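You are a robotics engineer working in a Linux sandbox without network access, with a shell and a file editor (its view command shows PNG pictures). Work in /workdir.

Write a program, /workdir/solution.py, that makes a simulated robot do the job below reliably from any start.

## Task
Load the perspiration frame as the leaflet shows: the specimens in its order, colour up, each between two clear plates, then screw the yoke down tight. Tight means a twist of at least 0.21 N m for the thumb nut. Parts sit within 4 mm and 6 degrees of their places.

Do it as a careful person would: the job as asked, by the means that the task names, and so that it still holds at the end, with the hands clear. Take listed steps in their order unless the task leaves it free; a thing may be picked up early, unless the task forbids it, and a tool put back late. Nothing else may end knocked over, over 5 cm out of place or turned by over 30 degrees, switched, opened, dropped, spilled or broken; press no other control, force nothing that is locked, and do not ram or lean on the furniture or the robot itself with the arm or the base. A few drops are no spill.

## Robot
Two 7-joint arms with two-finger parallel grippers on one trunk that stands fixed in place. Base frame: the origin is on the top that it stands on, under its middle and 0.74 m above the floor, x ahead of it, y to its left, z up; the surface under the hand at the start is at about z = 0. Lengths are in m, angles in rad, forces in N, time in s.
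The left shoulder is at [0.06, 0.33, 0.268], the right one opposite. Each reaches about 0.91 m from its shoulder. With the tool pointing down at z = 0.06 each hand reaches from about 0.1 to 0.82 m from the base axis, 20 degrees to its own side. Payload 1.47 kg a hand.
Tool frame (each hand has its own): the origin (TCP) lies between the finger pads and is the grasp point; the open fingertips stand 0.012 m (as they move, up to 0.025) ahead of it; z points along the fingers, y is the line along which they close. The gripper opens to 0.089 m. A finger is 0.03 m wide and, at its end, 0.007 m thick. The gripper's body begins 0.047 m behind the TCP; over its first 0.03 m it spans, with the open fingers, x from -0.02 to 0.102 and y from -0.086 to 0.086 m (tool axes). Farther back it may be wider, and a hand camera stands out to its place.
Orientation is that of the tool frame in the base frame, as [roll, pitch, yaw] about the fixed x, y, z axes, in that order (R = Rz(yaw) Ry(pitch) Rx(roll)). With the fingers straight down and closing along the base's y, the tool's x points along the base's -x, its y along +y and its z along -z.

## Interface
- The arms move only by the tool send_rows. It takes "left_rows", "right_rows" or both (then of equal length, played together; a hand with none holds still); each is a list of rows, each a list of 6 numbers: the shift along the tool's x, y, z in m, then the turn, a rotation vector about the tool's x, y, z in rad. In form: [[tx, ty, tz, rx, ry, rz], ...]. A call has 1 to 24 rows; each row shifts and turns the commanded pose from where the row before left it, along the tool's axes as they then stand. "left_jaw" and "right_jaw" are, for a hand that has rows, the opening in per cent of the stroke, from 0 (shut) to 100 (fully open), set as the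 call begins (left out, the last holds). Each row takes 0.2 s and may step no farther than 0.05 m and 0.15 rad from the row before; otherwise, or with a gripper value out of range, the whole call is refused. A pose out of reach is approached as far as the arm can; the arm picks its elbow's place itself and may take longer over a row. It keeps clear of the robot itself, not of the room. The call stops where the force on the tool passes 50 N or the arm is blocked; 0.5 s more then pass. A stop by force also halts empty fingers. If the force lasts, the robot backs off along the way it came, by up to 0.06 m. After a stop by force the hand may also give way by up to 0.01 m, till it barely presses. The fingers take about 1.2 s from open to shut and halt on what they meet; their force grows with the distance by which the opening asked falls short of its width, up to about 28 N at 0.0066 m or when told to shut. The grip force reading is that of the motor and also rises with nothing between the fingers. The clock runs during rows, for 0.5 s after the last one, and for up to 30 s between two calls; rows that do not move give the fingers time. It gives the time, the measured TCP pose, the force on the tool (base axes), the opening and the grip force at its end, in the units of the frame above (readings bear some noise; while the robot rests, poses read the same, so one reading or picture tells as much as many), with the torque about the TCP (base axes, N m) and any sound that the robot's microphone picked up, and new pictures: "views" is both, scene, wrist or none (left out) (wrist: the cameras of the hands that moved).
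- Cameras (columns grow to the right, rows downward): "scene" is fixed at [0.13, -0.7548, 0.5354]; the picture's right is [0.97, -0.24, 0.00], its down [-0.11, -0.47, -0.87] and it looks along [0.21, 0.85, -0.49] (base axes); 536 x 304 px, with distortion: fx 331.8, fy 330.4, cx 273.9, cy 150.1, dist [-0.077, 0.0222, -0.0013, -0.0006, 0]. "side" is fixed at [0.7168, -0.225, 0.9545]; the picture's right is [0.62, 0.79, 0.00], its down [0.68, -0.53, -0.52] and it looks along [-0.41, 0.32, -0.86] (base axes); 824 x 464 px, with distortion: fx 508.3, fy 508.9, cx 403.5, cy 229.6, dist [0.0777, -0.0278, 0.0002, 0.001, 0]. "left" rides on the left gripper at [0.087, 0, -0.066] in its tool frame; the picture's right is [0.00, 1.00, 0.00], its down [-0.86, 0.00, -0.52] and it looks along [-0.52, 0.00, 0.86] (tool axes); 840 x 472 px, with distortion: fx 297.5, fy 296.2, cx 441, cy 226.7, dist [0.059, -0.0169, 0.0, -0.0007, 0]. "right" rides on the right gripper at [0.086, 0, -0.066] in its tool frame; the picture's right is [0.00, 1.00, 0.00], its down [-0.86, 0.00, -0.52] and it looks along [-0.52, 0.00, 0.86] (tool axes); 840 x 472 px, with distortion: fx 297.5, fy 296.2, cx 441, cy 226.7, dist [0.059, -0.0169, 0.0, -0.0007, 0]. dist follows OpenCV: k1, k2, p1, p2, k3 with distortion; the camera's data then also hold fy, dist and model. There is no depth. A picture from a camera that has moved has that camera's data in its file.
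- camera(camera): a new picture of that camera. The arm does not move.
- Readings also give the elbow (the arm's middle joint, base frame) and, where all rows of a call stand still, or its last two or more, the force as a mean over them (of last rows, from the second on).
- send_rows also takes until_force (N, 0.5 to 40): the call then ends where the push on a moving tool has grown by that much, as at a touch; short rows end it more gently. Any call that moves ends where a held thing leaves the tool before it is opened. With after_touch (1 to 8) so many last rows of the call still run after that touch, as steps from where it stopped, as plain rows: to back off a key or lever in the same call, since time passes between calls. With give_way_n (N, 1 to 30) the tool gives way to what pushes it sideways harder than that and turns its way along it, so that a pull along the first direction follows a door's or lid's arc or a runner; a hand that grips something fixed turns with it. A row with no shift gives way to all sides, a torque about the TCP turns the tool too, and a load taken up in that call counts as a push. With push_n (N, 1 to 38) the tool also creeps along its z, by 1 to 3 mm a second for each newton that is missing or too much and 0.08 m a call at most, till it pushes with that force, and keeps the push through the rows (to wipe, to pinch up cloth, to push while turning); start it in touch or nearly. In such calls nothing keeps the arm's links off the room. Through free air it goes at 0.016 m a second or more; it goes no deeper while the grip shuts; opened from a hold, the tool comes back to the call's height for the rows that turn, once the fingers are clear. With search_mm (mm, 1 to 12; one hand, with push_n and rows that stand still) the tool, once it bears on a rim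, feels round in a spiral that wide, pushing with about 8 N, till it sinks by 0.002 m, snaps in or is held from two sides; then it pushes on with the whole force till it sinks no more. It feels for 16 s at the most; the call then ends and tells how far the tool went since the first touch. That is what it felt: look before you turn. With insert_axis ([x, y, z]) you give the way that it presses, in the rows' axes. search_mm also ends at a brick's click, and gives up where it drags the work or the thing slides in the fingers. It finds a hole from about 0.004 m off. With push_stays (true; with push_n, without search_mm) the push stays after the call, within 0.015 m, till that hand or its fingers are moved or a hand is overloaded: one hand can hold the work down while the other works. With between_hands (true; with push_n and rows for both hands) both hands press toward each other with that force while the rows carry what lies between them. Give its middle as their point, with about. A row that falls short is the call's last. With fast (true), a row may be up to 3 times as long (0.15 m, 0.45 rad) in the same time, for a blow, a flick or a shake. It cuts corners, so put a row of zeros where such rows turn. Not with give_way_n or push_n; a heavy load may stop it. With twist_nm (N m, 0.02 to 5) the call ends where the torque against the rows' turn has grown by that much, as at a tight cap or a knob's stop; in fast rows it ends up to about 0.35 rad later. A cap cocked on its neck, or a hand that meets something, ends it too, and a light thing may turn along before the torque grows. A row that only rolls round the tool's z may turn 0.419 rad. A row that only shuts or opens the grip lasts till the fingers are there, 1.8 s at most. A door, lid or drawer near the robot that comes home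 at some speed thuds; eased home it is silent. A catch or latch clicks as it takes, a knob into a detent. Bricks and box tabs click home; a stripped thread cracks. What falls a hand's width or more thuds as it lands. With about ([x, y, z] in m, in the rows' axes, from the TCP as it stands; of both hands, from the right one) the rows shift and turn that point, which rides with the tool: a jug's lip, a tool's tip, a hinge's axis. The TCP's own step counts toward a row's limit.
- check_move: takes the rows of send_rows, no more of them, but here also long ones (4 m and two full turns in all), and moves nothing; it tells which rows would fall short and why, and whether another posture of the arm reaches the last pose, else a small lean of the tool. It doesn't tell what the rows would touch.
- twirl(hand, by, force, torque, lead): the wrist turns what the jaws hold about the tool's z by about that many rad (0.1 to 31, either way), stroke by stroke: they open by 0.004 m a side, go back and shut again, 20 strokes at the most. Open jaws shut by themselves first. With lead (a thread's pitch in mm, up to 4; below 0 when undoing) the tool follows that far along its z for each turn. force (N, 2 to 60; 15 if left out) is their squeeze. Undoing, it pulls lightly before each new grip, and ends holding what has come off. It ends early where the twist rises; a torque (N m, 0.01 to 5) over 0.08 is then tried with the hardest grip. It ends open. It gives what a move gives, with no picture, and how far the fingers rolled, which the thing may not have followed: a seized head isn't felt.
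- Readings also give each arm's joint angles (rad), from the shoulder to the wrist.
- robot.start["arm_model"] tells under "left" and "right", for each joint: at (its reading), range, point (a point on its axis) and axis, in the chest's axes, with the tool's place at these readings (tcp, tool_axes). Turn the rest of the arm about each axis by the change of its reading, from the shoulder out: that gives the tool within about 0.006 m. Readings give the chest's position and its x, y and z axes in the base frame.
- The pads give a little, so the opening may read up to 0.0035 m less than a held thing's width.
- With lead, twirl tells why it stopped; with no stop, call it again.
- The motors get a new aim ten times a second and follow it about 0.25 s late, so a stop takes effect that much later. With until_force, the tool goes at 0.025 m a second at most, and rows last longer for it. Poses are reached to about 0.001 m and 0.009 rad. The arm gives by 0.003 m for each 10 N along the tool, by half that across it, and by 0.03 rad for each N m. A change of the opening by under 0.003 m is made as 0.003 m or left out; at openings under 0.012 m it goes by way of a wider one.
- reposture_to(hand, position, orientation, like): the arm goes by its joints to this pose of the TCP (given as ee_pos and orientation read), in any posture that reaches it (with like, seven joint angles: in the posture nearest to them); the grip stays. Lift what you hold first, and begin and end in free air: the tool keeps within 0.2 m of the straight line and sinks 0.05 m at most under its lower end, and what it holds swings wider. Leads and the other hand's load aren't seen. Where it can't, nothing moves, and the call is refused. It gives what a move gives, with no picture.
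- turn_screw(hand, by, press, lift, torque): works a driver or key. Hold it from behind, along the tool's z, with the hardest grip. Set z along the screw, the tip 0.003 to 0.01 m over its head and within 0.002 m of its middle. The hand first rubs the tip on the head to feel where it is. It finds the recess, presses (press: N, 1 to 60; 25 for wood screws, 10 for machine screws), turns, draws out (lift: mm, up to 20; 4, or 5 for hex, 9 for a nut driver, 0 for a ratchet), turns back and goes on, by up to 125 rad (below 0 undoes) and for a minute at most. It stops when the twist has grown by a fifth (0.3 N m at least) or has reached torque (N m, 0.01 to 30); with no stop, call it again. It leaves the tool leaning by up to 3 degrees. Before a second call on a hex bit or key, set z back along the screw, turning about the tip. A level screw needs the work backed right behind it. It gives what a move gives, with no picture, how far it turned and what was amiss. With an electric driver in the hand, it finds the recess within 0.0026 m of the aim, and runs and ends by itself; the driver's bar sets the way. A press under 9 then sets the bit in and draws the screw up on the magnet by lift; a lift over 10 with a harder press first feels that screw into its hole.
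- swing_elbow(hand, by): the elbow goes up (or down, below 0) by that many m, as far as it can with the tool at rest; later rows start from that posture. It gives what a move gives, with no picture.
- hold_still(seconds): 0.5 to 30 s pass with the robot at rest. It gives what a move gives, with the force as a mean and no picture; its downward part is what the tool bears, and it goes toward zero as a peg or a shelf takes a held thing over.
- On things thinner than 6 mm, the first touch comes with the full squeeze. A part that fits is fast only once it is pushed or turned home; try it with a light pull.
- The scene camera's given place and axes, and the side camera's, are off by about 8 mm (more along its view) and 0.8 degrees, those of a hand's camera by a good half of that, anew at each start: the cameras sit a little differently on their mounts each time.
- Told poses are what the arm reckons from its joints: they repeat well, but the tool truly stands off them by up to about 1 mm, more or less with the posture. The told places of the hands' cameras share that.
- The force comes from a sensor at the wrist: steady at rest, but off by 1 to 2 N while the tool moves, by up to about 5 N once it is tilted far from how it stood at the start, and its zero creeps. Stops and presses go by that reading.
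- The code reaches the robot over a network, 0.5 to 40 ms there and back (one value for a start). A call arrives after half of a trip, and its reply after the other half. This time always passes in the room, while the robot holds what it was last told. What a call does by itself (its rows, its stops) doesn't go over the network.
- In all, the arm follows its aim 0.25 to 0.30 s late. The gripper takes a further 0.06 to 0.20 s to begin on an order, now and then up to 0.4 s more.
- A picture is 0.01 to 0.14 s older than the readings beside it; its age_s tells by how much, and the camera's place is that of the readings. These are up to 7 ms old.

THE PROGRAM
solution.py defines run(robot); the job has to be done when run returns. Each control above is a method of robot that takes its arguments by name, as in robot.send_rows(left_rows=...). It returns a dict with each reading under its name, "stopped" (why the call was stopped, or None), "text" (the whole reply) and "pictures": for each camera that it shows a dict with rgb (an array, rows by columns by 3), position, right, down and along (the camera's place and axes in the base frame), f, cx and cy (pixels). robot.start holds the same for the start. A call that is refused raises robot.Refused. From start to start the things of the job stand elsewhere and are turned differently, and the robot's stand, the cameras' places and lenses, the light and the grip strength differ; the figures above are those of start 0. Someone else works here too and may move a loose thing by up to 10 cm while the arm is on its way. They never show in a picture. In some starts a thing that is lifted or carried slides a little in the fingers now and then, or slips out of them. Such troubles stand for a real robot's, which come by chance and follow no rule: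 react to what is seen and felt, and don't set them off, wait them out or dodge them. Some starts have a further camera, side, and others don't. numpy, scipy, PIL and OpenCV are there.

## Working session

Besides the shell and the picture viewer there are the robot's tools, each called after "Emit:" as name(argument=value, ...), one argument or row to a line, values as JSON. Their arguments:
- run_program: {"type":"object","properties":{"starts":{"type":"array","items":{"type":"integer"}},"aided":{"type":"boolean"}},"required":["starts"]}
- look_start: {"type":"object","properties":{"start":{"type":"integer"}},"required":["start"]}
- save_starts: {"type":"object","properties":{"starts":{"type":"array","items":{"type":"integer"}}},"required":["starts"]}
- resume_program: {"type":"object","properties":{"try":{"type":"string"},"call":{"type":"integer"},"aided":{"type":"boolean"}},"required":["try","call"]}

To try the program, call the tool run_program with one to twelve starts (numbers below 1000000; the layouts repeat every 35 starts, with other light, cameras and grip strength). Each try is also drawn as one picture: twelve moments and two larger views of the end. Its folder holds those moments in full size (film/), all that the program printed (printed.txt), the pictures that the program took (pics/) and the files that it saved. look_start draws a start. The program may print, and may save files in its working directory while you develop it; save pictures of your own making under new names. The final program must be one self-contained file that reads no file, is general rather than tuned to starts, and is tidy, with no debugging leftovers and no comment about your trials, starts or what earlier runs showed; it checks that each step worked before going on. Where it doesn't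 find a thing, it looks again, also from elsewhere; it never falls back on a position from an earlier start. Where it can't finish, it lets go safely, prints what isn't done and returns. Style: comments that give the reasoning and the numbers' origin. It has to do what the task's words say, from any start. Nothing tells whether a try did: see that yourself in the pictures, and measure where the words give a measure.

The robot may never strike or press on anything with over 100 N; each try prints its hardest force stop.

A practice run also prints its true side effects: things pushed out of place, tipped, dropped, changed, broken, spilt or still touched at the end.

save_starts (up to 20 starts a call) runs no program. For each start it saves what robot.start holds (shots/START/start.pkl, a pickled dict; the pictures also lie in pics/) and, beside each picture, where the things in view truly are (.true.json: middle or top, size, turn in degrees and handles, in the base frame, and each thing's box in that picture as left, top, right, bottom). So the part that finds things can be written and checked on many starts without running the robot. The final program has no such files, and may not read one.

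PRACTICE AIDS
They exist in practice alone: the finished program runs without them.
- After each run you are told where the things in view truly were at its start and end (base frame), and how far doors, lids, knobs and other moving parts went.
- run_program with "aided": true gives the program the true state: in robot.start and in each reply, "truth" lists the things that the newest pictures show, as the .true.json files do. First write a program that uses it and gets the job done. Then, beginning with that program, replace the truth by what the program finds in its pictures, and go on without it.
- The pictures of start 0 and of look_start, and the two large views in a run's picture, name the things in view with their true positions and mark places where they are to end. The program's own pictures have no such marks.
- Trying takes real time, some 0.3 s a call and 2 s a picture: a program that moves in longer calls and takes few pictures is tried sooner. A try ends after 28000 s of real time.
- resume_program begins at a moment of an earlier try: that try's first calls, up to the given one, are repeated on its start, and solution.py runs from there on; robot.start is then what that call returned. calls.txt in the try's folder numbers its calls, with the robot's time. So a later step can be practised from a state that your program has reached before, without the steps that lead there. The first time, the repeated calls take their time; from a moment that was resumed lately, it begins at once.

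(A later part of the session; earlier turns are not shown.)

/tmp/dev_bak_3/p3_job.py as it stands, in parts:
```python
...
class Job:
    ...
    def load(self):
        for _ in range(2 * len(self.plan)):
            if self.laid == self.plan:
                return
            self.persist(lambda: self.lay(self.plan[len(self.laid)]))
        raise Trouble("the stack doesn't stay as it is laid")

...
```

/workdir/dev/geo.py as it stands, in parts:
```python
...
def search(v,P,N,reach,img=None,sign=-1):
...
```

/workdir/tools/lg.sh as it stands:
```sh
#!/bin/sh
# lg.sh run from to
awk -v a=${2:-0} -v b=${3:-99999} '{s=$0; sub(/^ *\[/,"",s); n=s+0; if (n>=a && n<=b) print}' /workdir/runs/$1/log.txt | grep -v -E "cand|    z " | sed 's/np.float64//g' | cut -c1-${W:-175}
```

```bash
cd /workdir; sed -n '/def change_posture/,$p' dev/p1_core.py
```

```text
    def change_posture(self, arm, stage, joints, gap):
        """Swing by the joints to a posture at a stage, from a stage, if that is clear."""
        near = [[s] for s in self.stages(arm, make_pose(stage[:3, 3], arm.pose[:3, :3]))]
        near += [[s] for s in self.stages(arm, arm.pose)]
        stays = np.linalg.norm((stage - arm.pose)[:2, 3]) < 0.005
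        route = [stage] if stays else self.by_rows(arm, near, gap)[1]
        self.run(arm, route or [at_height(arm.pose, max(arm.pose[2, 3], 0.23))])
        for way in self.swings(arm, stage, joints):
            swing = np.vstack([np.linspace(a, b, 12) for a, b in zip([arm.joints] + way, way)])
            tools = np.array([arm.forward(posture)[2] for posture in swing])
            level = not arm.load or (tools[:, 2, :3] @ arm.grip[:3, 2]).min() > np.cos(0.9)
            if (level and tools[:, 2, 3].min() > TRAVEL_Z + 0.03 and min(map(arm.slack, way)) > 0
                    and self.crowding(arm, swing, gap) < 1.3):
                with contextlib.suppress(self.robot.Refused):
                    for posture in way:
                        arm.swing_to(posture)
                return
        log('  NOTE no swing', arm.joints)  #DBG

    @staticmethod
    def run(arm, route, **options):
        """Follow a route. An arm that meets something on it goes back a hand's width."""
        passed = [arm.pose] + subdivide(arm.pose, route, ROW_STEP, ROW_TURN)
        stopped = arm.move(route, **options)
        if stopped:
            here = np.argmin([np.linalg.norm(pose - arm.pose) for pose in passed])
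            arm.move(passed[max(0, here - 2):here + 1][::-1])
            raise Trouble(stopped)

    def go(self, arm, options, gap=None):
        """Bring the hand to the first pose of one of the options (each a list of poses), such
        that the rest can follow in straight lines. Returns which option it took."""
        width = arm.gap if gap is None else gap
        index, route, work = self.by_rows(arm, options, width)
        for stage, joints, better in self.new_postures(arm, options, width)[:5] if work > 1 else []:
            if work > 1 and better < work - 0.6:
                log('  reposture', arm.side, joints, round(work, 1), round(better, 1))  #DBG
                self.change_posture(arm, stage, joints, width)
                index, route, work = self.by_rows(arm, options, width)
        if route is None:
            raise NoWay(f"the {arm.side} hand finds no way there")
        self.run(arm, route, gap=gap)
        return index

    def park(self, arm):
        """Take an arm off to its own side, so far that its elbow leaves the middle free or,
        where a wall is there, up along the wall."""
        for far, aside, z in ((0.53, 1.0, 0.28), (0.36, 0.9, 0.24), (0.42, 0.0, 0.46)):
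            place = arm.around(far, arm.outward * aside)
            if np.linalg.norm(arm.pose[:3, 3] - np.r_[place, z]) < 0.02:
                return
            with contextlib.suppress(NoWay):
                self.go(arm, [[hand_pose(*place, z, arm.outward * aside + turn)]
                              for turn in (0, 0.8, -0.8, 1.6, -1.6)])
                for plain in arm.postures(arm.pose)[:1]:
                    plain[6] = arm.joints[6]
                    elbows = [arm.forward(joints)[0][3] for joints in (arm.joints, plain)]
                    if arm.outward * (elbows[1] - elbows[0])[1] > 0.02:
                        self.change_posture(arm, arm.pose, plain, arm.gap)
                return
```

```bash
cd /workdir; W=170 tools/lg.sh 040_start39 416 530 | grep -v "frame 0\.\|holds"; grep -E "^(42[2-7]|44[5-9]|450) " runs/040_start39/trace.txt | cut -c1-130; python3 -c "
import pickle;S=pickle.load(open('runs/040_start39/states.pkl','rb'));k=[k for k in S if k!='bare'][0];print(S[k]['start']['arm_model']['left']['range'])"
```

```text
[416]   inspect 0.88 [ 1.9 -0.5  0.5  0.   0.  -0.3] | true [ 0.1 -0.2] foot -0.2 yaw 0.2 tilt 0
[416] LAY blue specimen
[419]   size blue specimen [1.] [ 1.  -0.3 -0.1 -0.1 -0.3 -0.6] | true [0.4 0.4] foot 0.1 yaw 0.4 tilt 0
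[421]   size blue specimen [1.] [-0.5 -0.2 -0.1  0.1 -0.5  0. ] | true [0.9 0.6] foot 0.1 yaw 0.4 tilt 0
[426]   low True [-0.2 -0.1  0.5 -0.2 -0.1 -0. ]
  [427] send_rows stopped: stopped in row 1 (right hand): the held thing left the tool
[427]   pick failed 0.032
[439]   frame 1.0 [ 1.  -1.6 -1.1 -0.1] | true [-0.9  1.3] foot 1.3 yaw 1.1 tilt 0
[439]   RECOVER blue specimen 2.92 [-169.9  -62.6    2.6] [-0. -1.] | true [-0.5  0.2] foot -1.3 yaw 0.4 tilt 0
[442]   size blue specimen [1.] [-0.1 -0.1 -0.6  0.2 -0.1  0. ] | true [-0.4  0.4] foot -0.7 yaw 0.4 tilt 0
[444]   size blue specimen [0.] [0. 0. 0. 0. 0. 0.] | true [-21.8 -74.7] foot 0.0 yaw 0.4 tilt 0
[449]   low True [ 0.1 -0.6  0.3 -0.1 -0.1 -0.2]
[450]   pick failed 0.032
[462]   RECOVER blue specimen 2.83 [-186.3 -136.6   -1.8] [0. 1.] | true [ 0.7 -0.3] foot -1.9 yaw 1.1 tilt 0
[465]   size blue specimen [1.] [ 0.9 -0.1 -0.9 -0.3 -0.  -0.2] | true [-0.2 -0.2] foot -1.0 yaw 1.2 tilt 0
[467]   size blue specimen [1.] [ 0.2 -0.3 -0.1  0.2  0.4  0.1] | true [-0.4  0.1] foot 0.1 yaw 1.2 tilt 0
[471]   low False [ 0.4  0.3  1.2 -0.1 -0.3 -0.3]
[476]   aim 0.98 [-0.8 -0.6 -1.3  0.  -0.1 -0.5] 0.98 [-0.4 -0.5 -1.8  0.1 -0.4 -0.6] | true [1.1 0.4] foot -0.3 yaw 0.1 tilt 0
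[491]   lowered [ 0.1  0.3  0.9 -0.1 -0.1  0. ]
[494]   laid | true [-0.9  5.1] foot 0.2 yaw 0.6 tilt 0
[495]   inspect 0.83 [-0.6  5.7 -0.4  0.   0.   0.1] | true [ 0.2 -0.7] foot -0.0 yaw 0.8 tilt 0
[495]   RECOVER specimen is off
[495] LAY blue specimen
[502]   low True [-0.1  1.5 -1.1 -0.4  0.  -0.1]
[508]   aim 0.94 [-0.8 -0.5 -0.6 -0.  -0.3 -0.6] 0.94 [-0.4 -0.5 -1.1 -0.  -0.8 -0.7] | true [1.6 0.7] foot -0.1 yaw 0.7 tilt 1
  [516] send_rows stopped: stopped in row 3 (right hand): the held thing left the tool
[516]   NOTE the blue specimen has slipped out of the fingers
[516]   DROPPED blue specimen [ 525.5 -111.6   76.  -111.2 -141.2   -0.4]
[528]   RECOVER blue specimen 2.85 [-0.3 -5.4 26.6] [ 0. -0.] | true [0.2 0. ] foot -1.0 yaw 0.6 tilt 0
[528] LAY blue specimen
422 send r 3 {} t844.1 [ 616.4 -262.8   49.2] [ 0.2  0.3 -0.2] gap 54.1 [ 0.27  0.54 -0.17  1.85  0.13  0.76 -1.83] 
423 send r 10 {'until_force': 3.5} t846.6 [ 616.  -263.3   24. ] [ 0.   0.5 -0.2] gap 54.1 [ 0.27  0.59 -0.16  1.87  0.13  0.69 -1
424 send r 7 {'until_force': 3.5} t848.3 [ 616.1 -263.2   23. ] [-0.1  0.4  0.5] gap 54.1 [ 0.26  0.59 -0.15  1.86  0.13  0.69 -1.
425 send r 6 {'until_force': 3.5} t849.7 [ 616.1 -263.2   22.9] [-0.2  0.4  0.8] gap 54.1 [ 0.26  0.59 -0.15  1.86  0.13  0.7  -1.
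426 send r 3 {} t850.9 [ 616.1 -263.5   23.9] [ 0.1  0.7 -0.3] gap 54.1 [ 0.26  0.59 -0.15  1.87  0.13  0.69 -1.83] 
427 send r 1 {'right_jaw': 35.9952101891045} t853.0 [ 617.7 -263.4   27.5] [-1.   0.2  1.5] gap 32.0 [ 0.26  0.58 -0.15  1.86  0.1
445 send r 3 {} t890.9 [ 625.7 -261.3   48.5] [ 0.1  0.3 -0.3] gap 54.1 [ 0.52  0.62 -0.46  1.8   0.36  0.81  1.17] 
446 send r 9 {'until_force': 3.5} t893.3 [ 625.3 -261.3   24.6] [ 0.1  0.2 -0.5] gap 54.1 [ 0.51  0.66 -0.43  1.8   0.39  0.76  1.
447 send r 7 {'until_force': 3.5} t895.0 [ 626.  -261.3   22.8] [-0.1  0.   0.1] gap 54.1 [ 0.51  0.67 -0.43  1.8   0.39  0.76  1.
448 send r 5 {'until_force': 3.5} t896.3 [ 625.9 -261.4   22.8] [-0.2  0.2  0.4] gap 54.1 [ 0.5   0.67 -0.43  1.8   0.39  0.76  1.
449 send r 3 {} t897.5 [ 625.8 -261.4   24.1] [ 0.3  0.1 -0.5] gap 54.1 [ 0.51  0.66 -0.43  1.8   0.39  0.76  1.15] 
450 send r 1 {'right_jaw': 35.995443497530374} t899.4 [ 626.  -261.    25.4] [ 0.  -0.2  2.4] gap 32.0 [ 0.51  0.66 -0.43  1.8   0
[[-3.05433, 3.05433], [-2.02458, 2.05949], [-3.05433, 3.05433], [-0.05236, 3.15905], [-3.05433, 3.05433], [-1.65806, 3.10669], [-3.05433, 3.05433]]
```

```bash
cd /workdir; grep -E "^(47[2-9]|48[0-9]|49[0-4]|50[2-9]|51[0-6]) " runs/040_start39/trace.txt | cut -c1-110; grep -h "laid.*true" runs/03[3-9]*/log.txt runs/040*/log.txt | python3 -c "
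import sys,re,numpy as np
A=np.array([[float(x) for x in re.search(r'true \[(.*?)\]',l)[1].split()] for l in sys.stdin]); print(len(A),(np.abs(A)>2).sum(0),(np.abs(A)>3).sum(0)); print(A[np.abs(A).max(1)>2.5].tolist())"
```

```text
472 send r 1 {'right_jaw': 35.99544349872873} t944.3 [ 703.6 -260.5   24.9] [ 0.  -0.5  2.8] gap 40.0 [ 0.21  
473 send r 6 {} t946.0 [ 703.1 -260.3  138.9] [ 0.1  0.1 -0.5] gap 40.0 [ 0.21  0.7  -0.14  1.32  0.1   1.13 -
475 send r 10 {} t950.5 [ 527.1 -111.3  128.8] [ 0.   0.1 -0.4] gap 40.0 [ 0.54  0.27 -0.11  2.    0.04  0.88 
477 send r 4 {} t952.0 [ 525.6 -109.9  118.5] [ 0.1  0.2 -0.4] gap 40.0 [ 0.54  0.28 -0.1   2.02  0.04  0.84 -
478 send r 3 {'until_force': 12} t953.2 [ 526.1 -110.6  111.7] [ 0.2  0.1 -0.4] gap 40.0 [ 0.54  0.29 -0.1   2
479 send r 3 {'until_force': 12} t954.5 [ 525.6 -110.   105.7] [ 0.3  0.  -0.6] gap 40.0 [ 0.53  0.3  -0.1   2
480 send r 3 {'until_force': 12} t955.7 [ 525.1 -110.5  100.2] [ 0.1  0.1 -0.4] gap 40.0 [ 0.54  0.31 -0.1   2
481 send r 3 {'until_force': 12} t956.9 [ 525.7 -110.    93.8] [ 0.1  0.  -0.4] gap 40.0 [ 0.53  0.32 -0.1   2
482 send r 3 {'until_force': 12} t958.1 [ 525.2 -110.2   88. ] [ 0.3  0.1 -0.3] gap 40.0 [ 0.53  0.33 -0.09  2
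483 send r 3 {'until_force': 12} t959.3 [ 525.7 -109.9   81.6] [ 0.   0.2 -0.4] gap 40.0 [ 0.53  0.35 -0.09  2
484 send r 3 {'until_force': 12} t960.5 [ 525.2 -110.8   75.9] [ 0.2  0.  -0.5] gap 40.0 [ 0.53  0.36 -0.09  2
485 send r 3 {'until_force': 12} t961.7 [ 525.4 -110.6   70.3] [-0.1  0.1 -0.6] gap 40.0 [ 0.53  0.37 -0.09  2
486 send r 3 {'until_force': 12} t962.9 [ 525.3 -110.9   64.3] [-0.1  0.1 -0.5] gap 40.0 [ 0.52  0.38 -0.09  2
487 send r 3 {'until_force': 12} t964.1 [ 525.7 -110.7   58. ] [ 0.1  0.1 -0.4] gap 40.0 [ 0.52  0.39 -0.09  2
488 send r 3 {'until_force': 12} t965.3 [ 524.8 -109.9   54. ] [-0.1  0.2 -0.5] gap 40.0 [ 0.52  0.4  -0.08  2
489 send r 3 {'until_force': 12} t966.5 [ 526.1 -110.6   53. ] [ 0.1  0.  -0.4] gap 40.0 [ 0.52  0.4  -0.08  2
490 send r 3 {'until_force': 12} t967.6 [ 524.9 -109.9   51.8] [ 0.1  0.1 -0.5] gap 40.0 [ 0.52  0.41 -0.08  2
491 send r 3 {'until_force': 12} t968.8 [ 525.8 -110.3   51.2] [ 0.1 -0.1  2. ] gap 40.0 [ 0.52  0.41 -0.09  2
492 send r 1 {'right_jaw': 60.742407199100114} t969.8 [ 525.9 -110.4   49.7] [ 0.   0.1 -0.3] gap 54.1 [ 0.52 
493 send r 5 {} t971.3 [ 525.8 -109.8  140. ] [ 0.2  0.2 -0.4] gap 54.1 [ 0.52  0.25 -0.08  1.99  0.02  0.9  -
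502 send r 3 {} t983.9 [ 520.8 -112.1   50. ] [ 0.1  0.1 -0.5] gap 54.1 [ 0.54  0.39 -0.1   2.09  0.06  0.66 -
503 send r 1 {'right_jaw': 35.99452276886535} t985.9 [ 520.7 -111.8   51.1] [-1.6 -0.4  2.4] gap 40.0 [ 0.54  
504 send r 20 {'until_force': 12} t990.4 [ 520.1 -112.5  139.5] [-0.1  0.1 -0.6] gap 40.0 [ 0.54  0.23 -0.1   
505 send r 4 {} t991.8 [ 520.  -112.7  140.3] [ 0.2  0.2 -0.6] gap 40.0 [ 0.54  0.23 -0.1   2.03  0.03  0.89 -
507 send r 10 {} t996.2 [ 524.6 -110.2  125.7] [ 0.   0.3 -0.6] gap 40.0 [ 0.54  0.27 -0.1   2.01  0.03  0.87 
509 send r 3 {} t997.5 [ 526.1 -110.9  118.1] [-0.1  0.2 -0.5] gap 40.0 [ 0.52  0.28 -0.09  2.02  0.05  0.84 -
510 send r 3 {'until_force': 12} t998.7 [ 524.7 -110.9  111.4] [ 0.1  0.3 -0.4] gap 40.0 [ 0.53  0.29 -0.09  2
511 send r 3 {'until_force': 12} t999.9 [ 525.  -111.   106.5] [-0.1  0.2 -0.3] gap 40.0 [ 0.52  0.3  -0.09  2
512 send r 3 {'until_force': 12} t1001.1 [ 525.5 -110.9  100. ] [-0.1  0.1 -0.5] gap 40.0 [ 0.52  0.31 -0.09  
513 send r 3 {'until_force': 12} t1002.3 [ 525.9 -110.7   93.7] [ 0.1  0.2 -0.5] gap 40.0 [ 0.52  0.33 -0.09  
514 send r 3 {'until_force': 12} t1003.5 [ 525.3 -111.3   88.4] [ 0.   0.3 -0.4] gap 40.0 [ 0.52  0.33 -0.09  
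515 send r 3 {'until_force': 12} t1004.7 [ 525.5 -111.4   81.8] [-0.1  0.2 -0.5] gap 40.0 [ 0.52  0.34 -0.08  
516 send r 3 {'until_force': 12} t1005.9 [ 525.5 -111.6   76. ] [ 0.1  0.1 -0.3] gap 32.0 [ 0.52  0.36 -0.08  
272 [ 3 19] [0 7]
[[0.9, -3.0], [1.3, -3.3], [-0.4, -2.9], [0.7, 4.8], [-1.4, -3.2], [-0.3, -2.8], [-1.0, -5.8], [-1.1, -3.3], [2.7, -0.1], [-0.9, 5.1], [0.5, -3.1]]
```

```bash
cd /workdir; for s in 98 22; do n=$(grep -m1 "finds no way" runs/040_start$s/log.txt | sed 's/^\[\([0-9]*\)\].*/\1/'); echo == $s $n; W=150 tools/lg.sh 040_start$s $((n-16)) $((n+3)) | tail -22; grep -E "^($((n-14))|$((n-13))|$((n-12))|$((n-11))|$((n-10))|$((n-9))|$((n-8))|$((n-7))|$((n-6))|$((n-5))|$((n-4))|$((n-3))|$((n-2))|$((n-1))|$n) " runs/040_start$s/trace.txt | tail -4 | cut -c1-150; done; grep -n "finds no way" runs/040_start98/log.txt; sed -n '/^class Part/,/^def /p' dev/p2b_find.py
```

```text
== 98 34
[19] survey [0.57 0.01] []
[25]   read [[0.11, 0.0, 0.0, 0.0], [0.007, 0.0, 0.0, 0.09], [0.002, 0.113, 0.0, 0.0], [0.004, 0.002, 0.073, 0.0]]
[28]   calib 0.9772727272727273 [167.9 156.8   4.1  -0.6   0.4   7. ]
[31]   calib 0.9431818181818182 [169.6 158.5   3.7  -0.3   0.7   7.1]
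[34]   calib 0.9431818181818182 [173.3 159.5   2.5   1.4   0.8   6.9]
[34] calibrated right 0.4775964379621264 [-3.  -1.   3.6 -0.7  0.5  0.3] [171.1 156.9   0.    0.    0.    6.9]
[34]   NOTE the right hand finds no way there
  [35] check:  6: the arm would meet the other arm; short by 0.016 m and 0.087 rad; no cl
  [36] check:  6: the arm would meet the other arm; short by 0.016 m and 0.087 rad; no cl
  [37] check:  6: the arm would meet the other arm; short by 0.025 m and 0.087 rad; no cl
24 send r 22 {} t51.9 [506.  -35.  360.5] [0.1 0.  0. ] gap 88.7 [ 0.57 -0.09  0.11  1.89 -0.32  1.   -2.33] 
27 send r 16 {'right_jaw': 100.0} t56.3 [232.9 157.8 181.5] [ 0.1 -0.4 -0.4] gap 88.7 [ 0.87  0.31  0.28  1.78  0.19  1.2  -2.13] 
30 send r 10 {'right_jaw': 100.0} t59.3 [220.7 135.8 116.7] [ 0.3 -0.5  0.2] gap 88.7 [ 0.84  0.27  0.27  2.08  0.4   0.89 -1.95] 
33 send r 22 {'right_jaw': 100.0} t65.2 [164.  150.  155.6] [ 0.  -0.1 -0.1] gap 88.7 [ 1.09  0.1   0.28  2.18 -0.08  0.78  0.33] 
== 22 414
[402]   reposture right [ 0.06 -0.73  0.13  2.64  0.09  1.22  2.63] inf 0.0
[410]   RECOVER clear plate 2.46 [ 360.6 -143.2   11.1] [-0. -2.] | true [1.1 1.1] foot 0.8 yaw 0.6 tilt 0
[410]   reposture right [ 0.24  0.67 -0.07  1.16  0.16  1.13  2.63] inf 0.0
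[412]   reposture right [ 0.54  0.75 -0.6   1.14  0.54  1.21  2.46] inf 0.0
[414]   NOTE the right hand finds no way there
[417]   frame 0.98 [ 0.3  1.  -0.1  0.1] | true [-0.2 -0.4] foot -0.0 yaw 0.1 tilt 0
[417] LAY clear plate
[417]   holds [((2.5), [0.0, 0.0, 0.0, -0.0]), ((2.5), [3.142, 0.0, 0.0, -0.0]), ((2.36), [0.0, 0.014, 0.0, -0.0])]
411 send r 3 {} t653.0 [ 738.4 -179.2  226. ] [ 0.9 -0.4  0.6] gap 88.8 [ 0.09  0.67  0.17  1.16 -0.01  1.12  2.71] 
412 repo r 0 {} t654.1 [ 738.7 -179.2  226. ] [ 0.9 -0.3  0.1] gap 88.8 [ 0.22  0.67 -0.05  1.16  0.14  1.13  2.64] 
413 send r 3 {} t655.6 [ 738.7 -179.4  225.7] [ 0.9 -0.3  0.1] gap 88.8 [ 0.22  0.67 -0.05  1.16  0.14  1.13  2.64] 
414 repo r 0 {} t656.9 [ 739.1 -179.4  225.5] [ 1.2 -0.4  0.6] gap 88.8 [ 0.53  0.75 -0.58  1.13  0.53  1.21  2.46] 
7:[34]   NOTE the right hand finds no way there
26:[64]   NOTE the right hand finds no way there
class Part:
    kind: Kind
    pose: np.ndarray
    score: float = 0.0
    fallen: bool = False        # then it may lie at any height, and tilted
    overturned: bool = False    # a specimen with its colour down, or a nut on its head

    @property
    def look(self):
        return (UPTURNED_NUT if self.kind is NUT else BACK) if self.overturned else self.kind

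    @property
    def place(self):
        return self.pose[:3, 3]

    @property
    def box(self):
        top = BOSS_TOP if self.kind is PRESSURE_PLATE else self.kind.thickness
        return apply(self.pose, corners(self.kind.length + 0.004, self.kind.width + 0.004,
                                        0, top + 0.002))

    def covers(self, points, margin=0.0):
        within = np.abs(apply(inverse(self.pose), points))[..., :2]
        return (within < np.array([self.kind.length, self.kind.width]) / 2 + margin).all(-1)


CELL = 0.0025      # of a plan view: about two pixels, seen from the height of the survey


def outline_scores(field, free, sizes):
```

```bash
cd /workdir; grep -n "bare" dev/*.py | grep -v "^dev/t_\|^dev/r[0-9]\|^dev/ex" | cut -c1-140; grep -n "way_down" dev/*.py | cut -c1-120; cat tools/sub.py; cat dev/resume.py; cat dev/r9.py
```

```text
dev/hook.py:59:    if job.bare and 'bare' not in STATES: STATES['bare']=[c.cell_contents for c in job.bare.__closure__ if isinstance(c.cell_
dev/hook.py:67:    room=S['bare'].astype(float)
dev/hook.py:68:    job.bare=lambda p: room[tuple(np.rint((p[:2]-(0.4,0))/.005+170).astype(int).clip(0,340)[::-1])]
dev/m_nut.py:14:                spot=job.bare_spots(arm,.12)[0]; yaw=heading(arm.pose); down=hand_pose(*spot[:2],fingertip(.03)-.002,yaw); a
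dev/p1_core.py:35:    hue: float = None       # in degrees, against the grey top; None for bare metal
dev/p2b_find.py:106:    if kind is FRAME:       # the ends stay bare when it is loaded
dev/p2b_find.py:178:    """The colour of the bare top, which fills most of the room between the arms."""
dev/p2b_find.py:184:def bare_room(views):
dev/p2b_find.py:185:    """A function that tells how far the top is bare all round a place, by most of the views."""
dev/p2b_find.py:192:    bare = np.ma.stack(layers).mean(0).filled(1) < 0.6
dev/p2b_find.py:193:    room = cell * cv2.distanceTransform(bare.astype(np.uint8), cv2.DIST_L2, 5)
dev/p2b_find.py:203:    paper behind it and bare top before it and past both ends. Only what lies on the top
dev/p2d_fallen.py:16:        if kind is PLATE:           # against it speaks only the bare top; the rest may shine through
dev/p2d_fallen.py:17:            bare = (strength < 0.08) & (colours.mean(-1) < view.arm.shade + 0.35)
dev/p2d_fallen.py:18:            face = np.where(has_hue(colours, kind.hue, 0.08, 20) & (strength < 0.5), 1, -0.1 - bare)
dev/p3_job.py:54:        self.bare = None            # tells how far the top is bare round a place
dev/p3_job.py:189:        self.bare = bare_room(views)
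dev/p3_job.py:572:        return min(self.bare(place), *gaps)
dev/p3_job.py:574:    def bare_spots(self, arm, room):
dev/p3_job.py:575:        """A few places with so much bare top all round, or nearly, handy for this arm and for one
dev/p3_job.py:604:        """Put a held part on the bare top, where it comes to lie flat. The hand leans so as to
dev/p3_job.py:609:                 for spot in self.bare_spots(arm, kind.length / 2 + 0.035)
dev/p3_job.py:633:        for spot, yaw in itertools.product(self.bare_spots(arm, 0.12), np.arange(12) * np.pi / 6):
dev/p3_job.py:753:        """Straight pulls (stud, direction, length) that slide the frame over bare top to where
dev/p3_job.py:763:                room = min([room, *map(self.bare, points[~self.first_seen.covers(points, 0.025)])])
dev/resume.py:4:S=pickle.load(open(d+'/states.pkl','rb')); print(list(S)); S=dict(S[n],bare=S['bare'],truth=None)
dev/p3_job.py:43:def way_down(tool):
dev/p3_job.py:462:            picks = [way_down(pinch(part, *hold)) for hold in holds]
dev/p3_job.py:537:                self.pilot.run(arm, way_down(pinch(part, *hold))[:2])
def sub(path,old,new):
    path='/workdir/dev/'+path; s=open(path).read(); assert s.count(old)==1,(path,old,s.count(old)); open(path,'w').write(s.replace(old,new))
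def cut(path,first,last,new):
    """replace from the start of `first` up to (not including) `last`"""
    path='/workdir/dev/'+path; s=open(path).read(); assert s.count(first)==1,(first,s.count(first)); i=s.index(first); j=s.index(last,i+1) if last else len(s); open(path,'w').write(s[:i]+new+s[j:])
# usage: resume.py run_dir call main_file  -> builds solution.py with the state embedded
import sys,pickle,base64,zlib,subprocess
d,n,main=sys.argv[1],int(sys.argv[2]),sys.argv[3]
S=pickle.load(open(d+'/states.pkl','rb')); print(list(S)); S=dict(S[n],bare=S['bare'],truth=None)
open('/workdir/dev/_resume.py','w').write("\nimport base64,zlib\nSAVED=pickle.loads(zlib.decompress(base64.b64decode(%r)))\n"%base64.b64encode(zlib.compress(pickle.dumps(S)))+open('/workdir/dev/'+main).read())
subprocess.run(['sh','/workdir/dev/build.sh','_resume.py'])

def run(robot):
    spy,job=restore(robot,SAVED)
    def work():
        job.find_fallen(SPECIMENS[0],np.array([.3266,.0766,.29]))
        job.lay()
    drive(spy,job,work)
```

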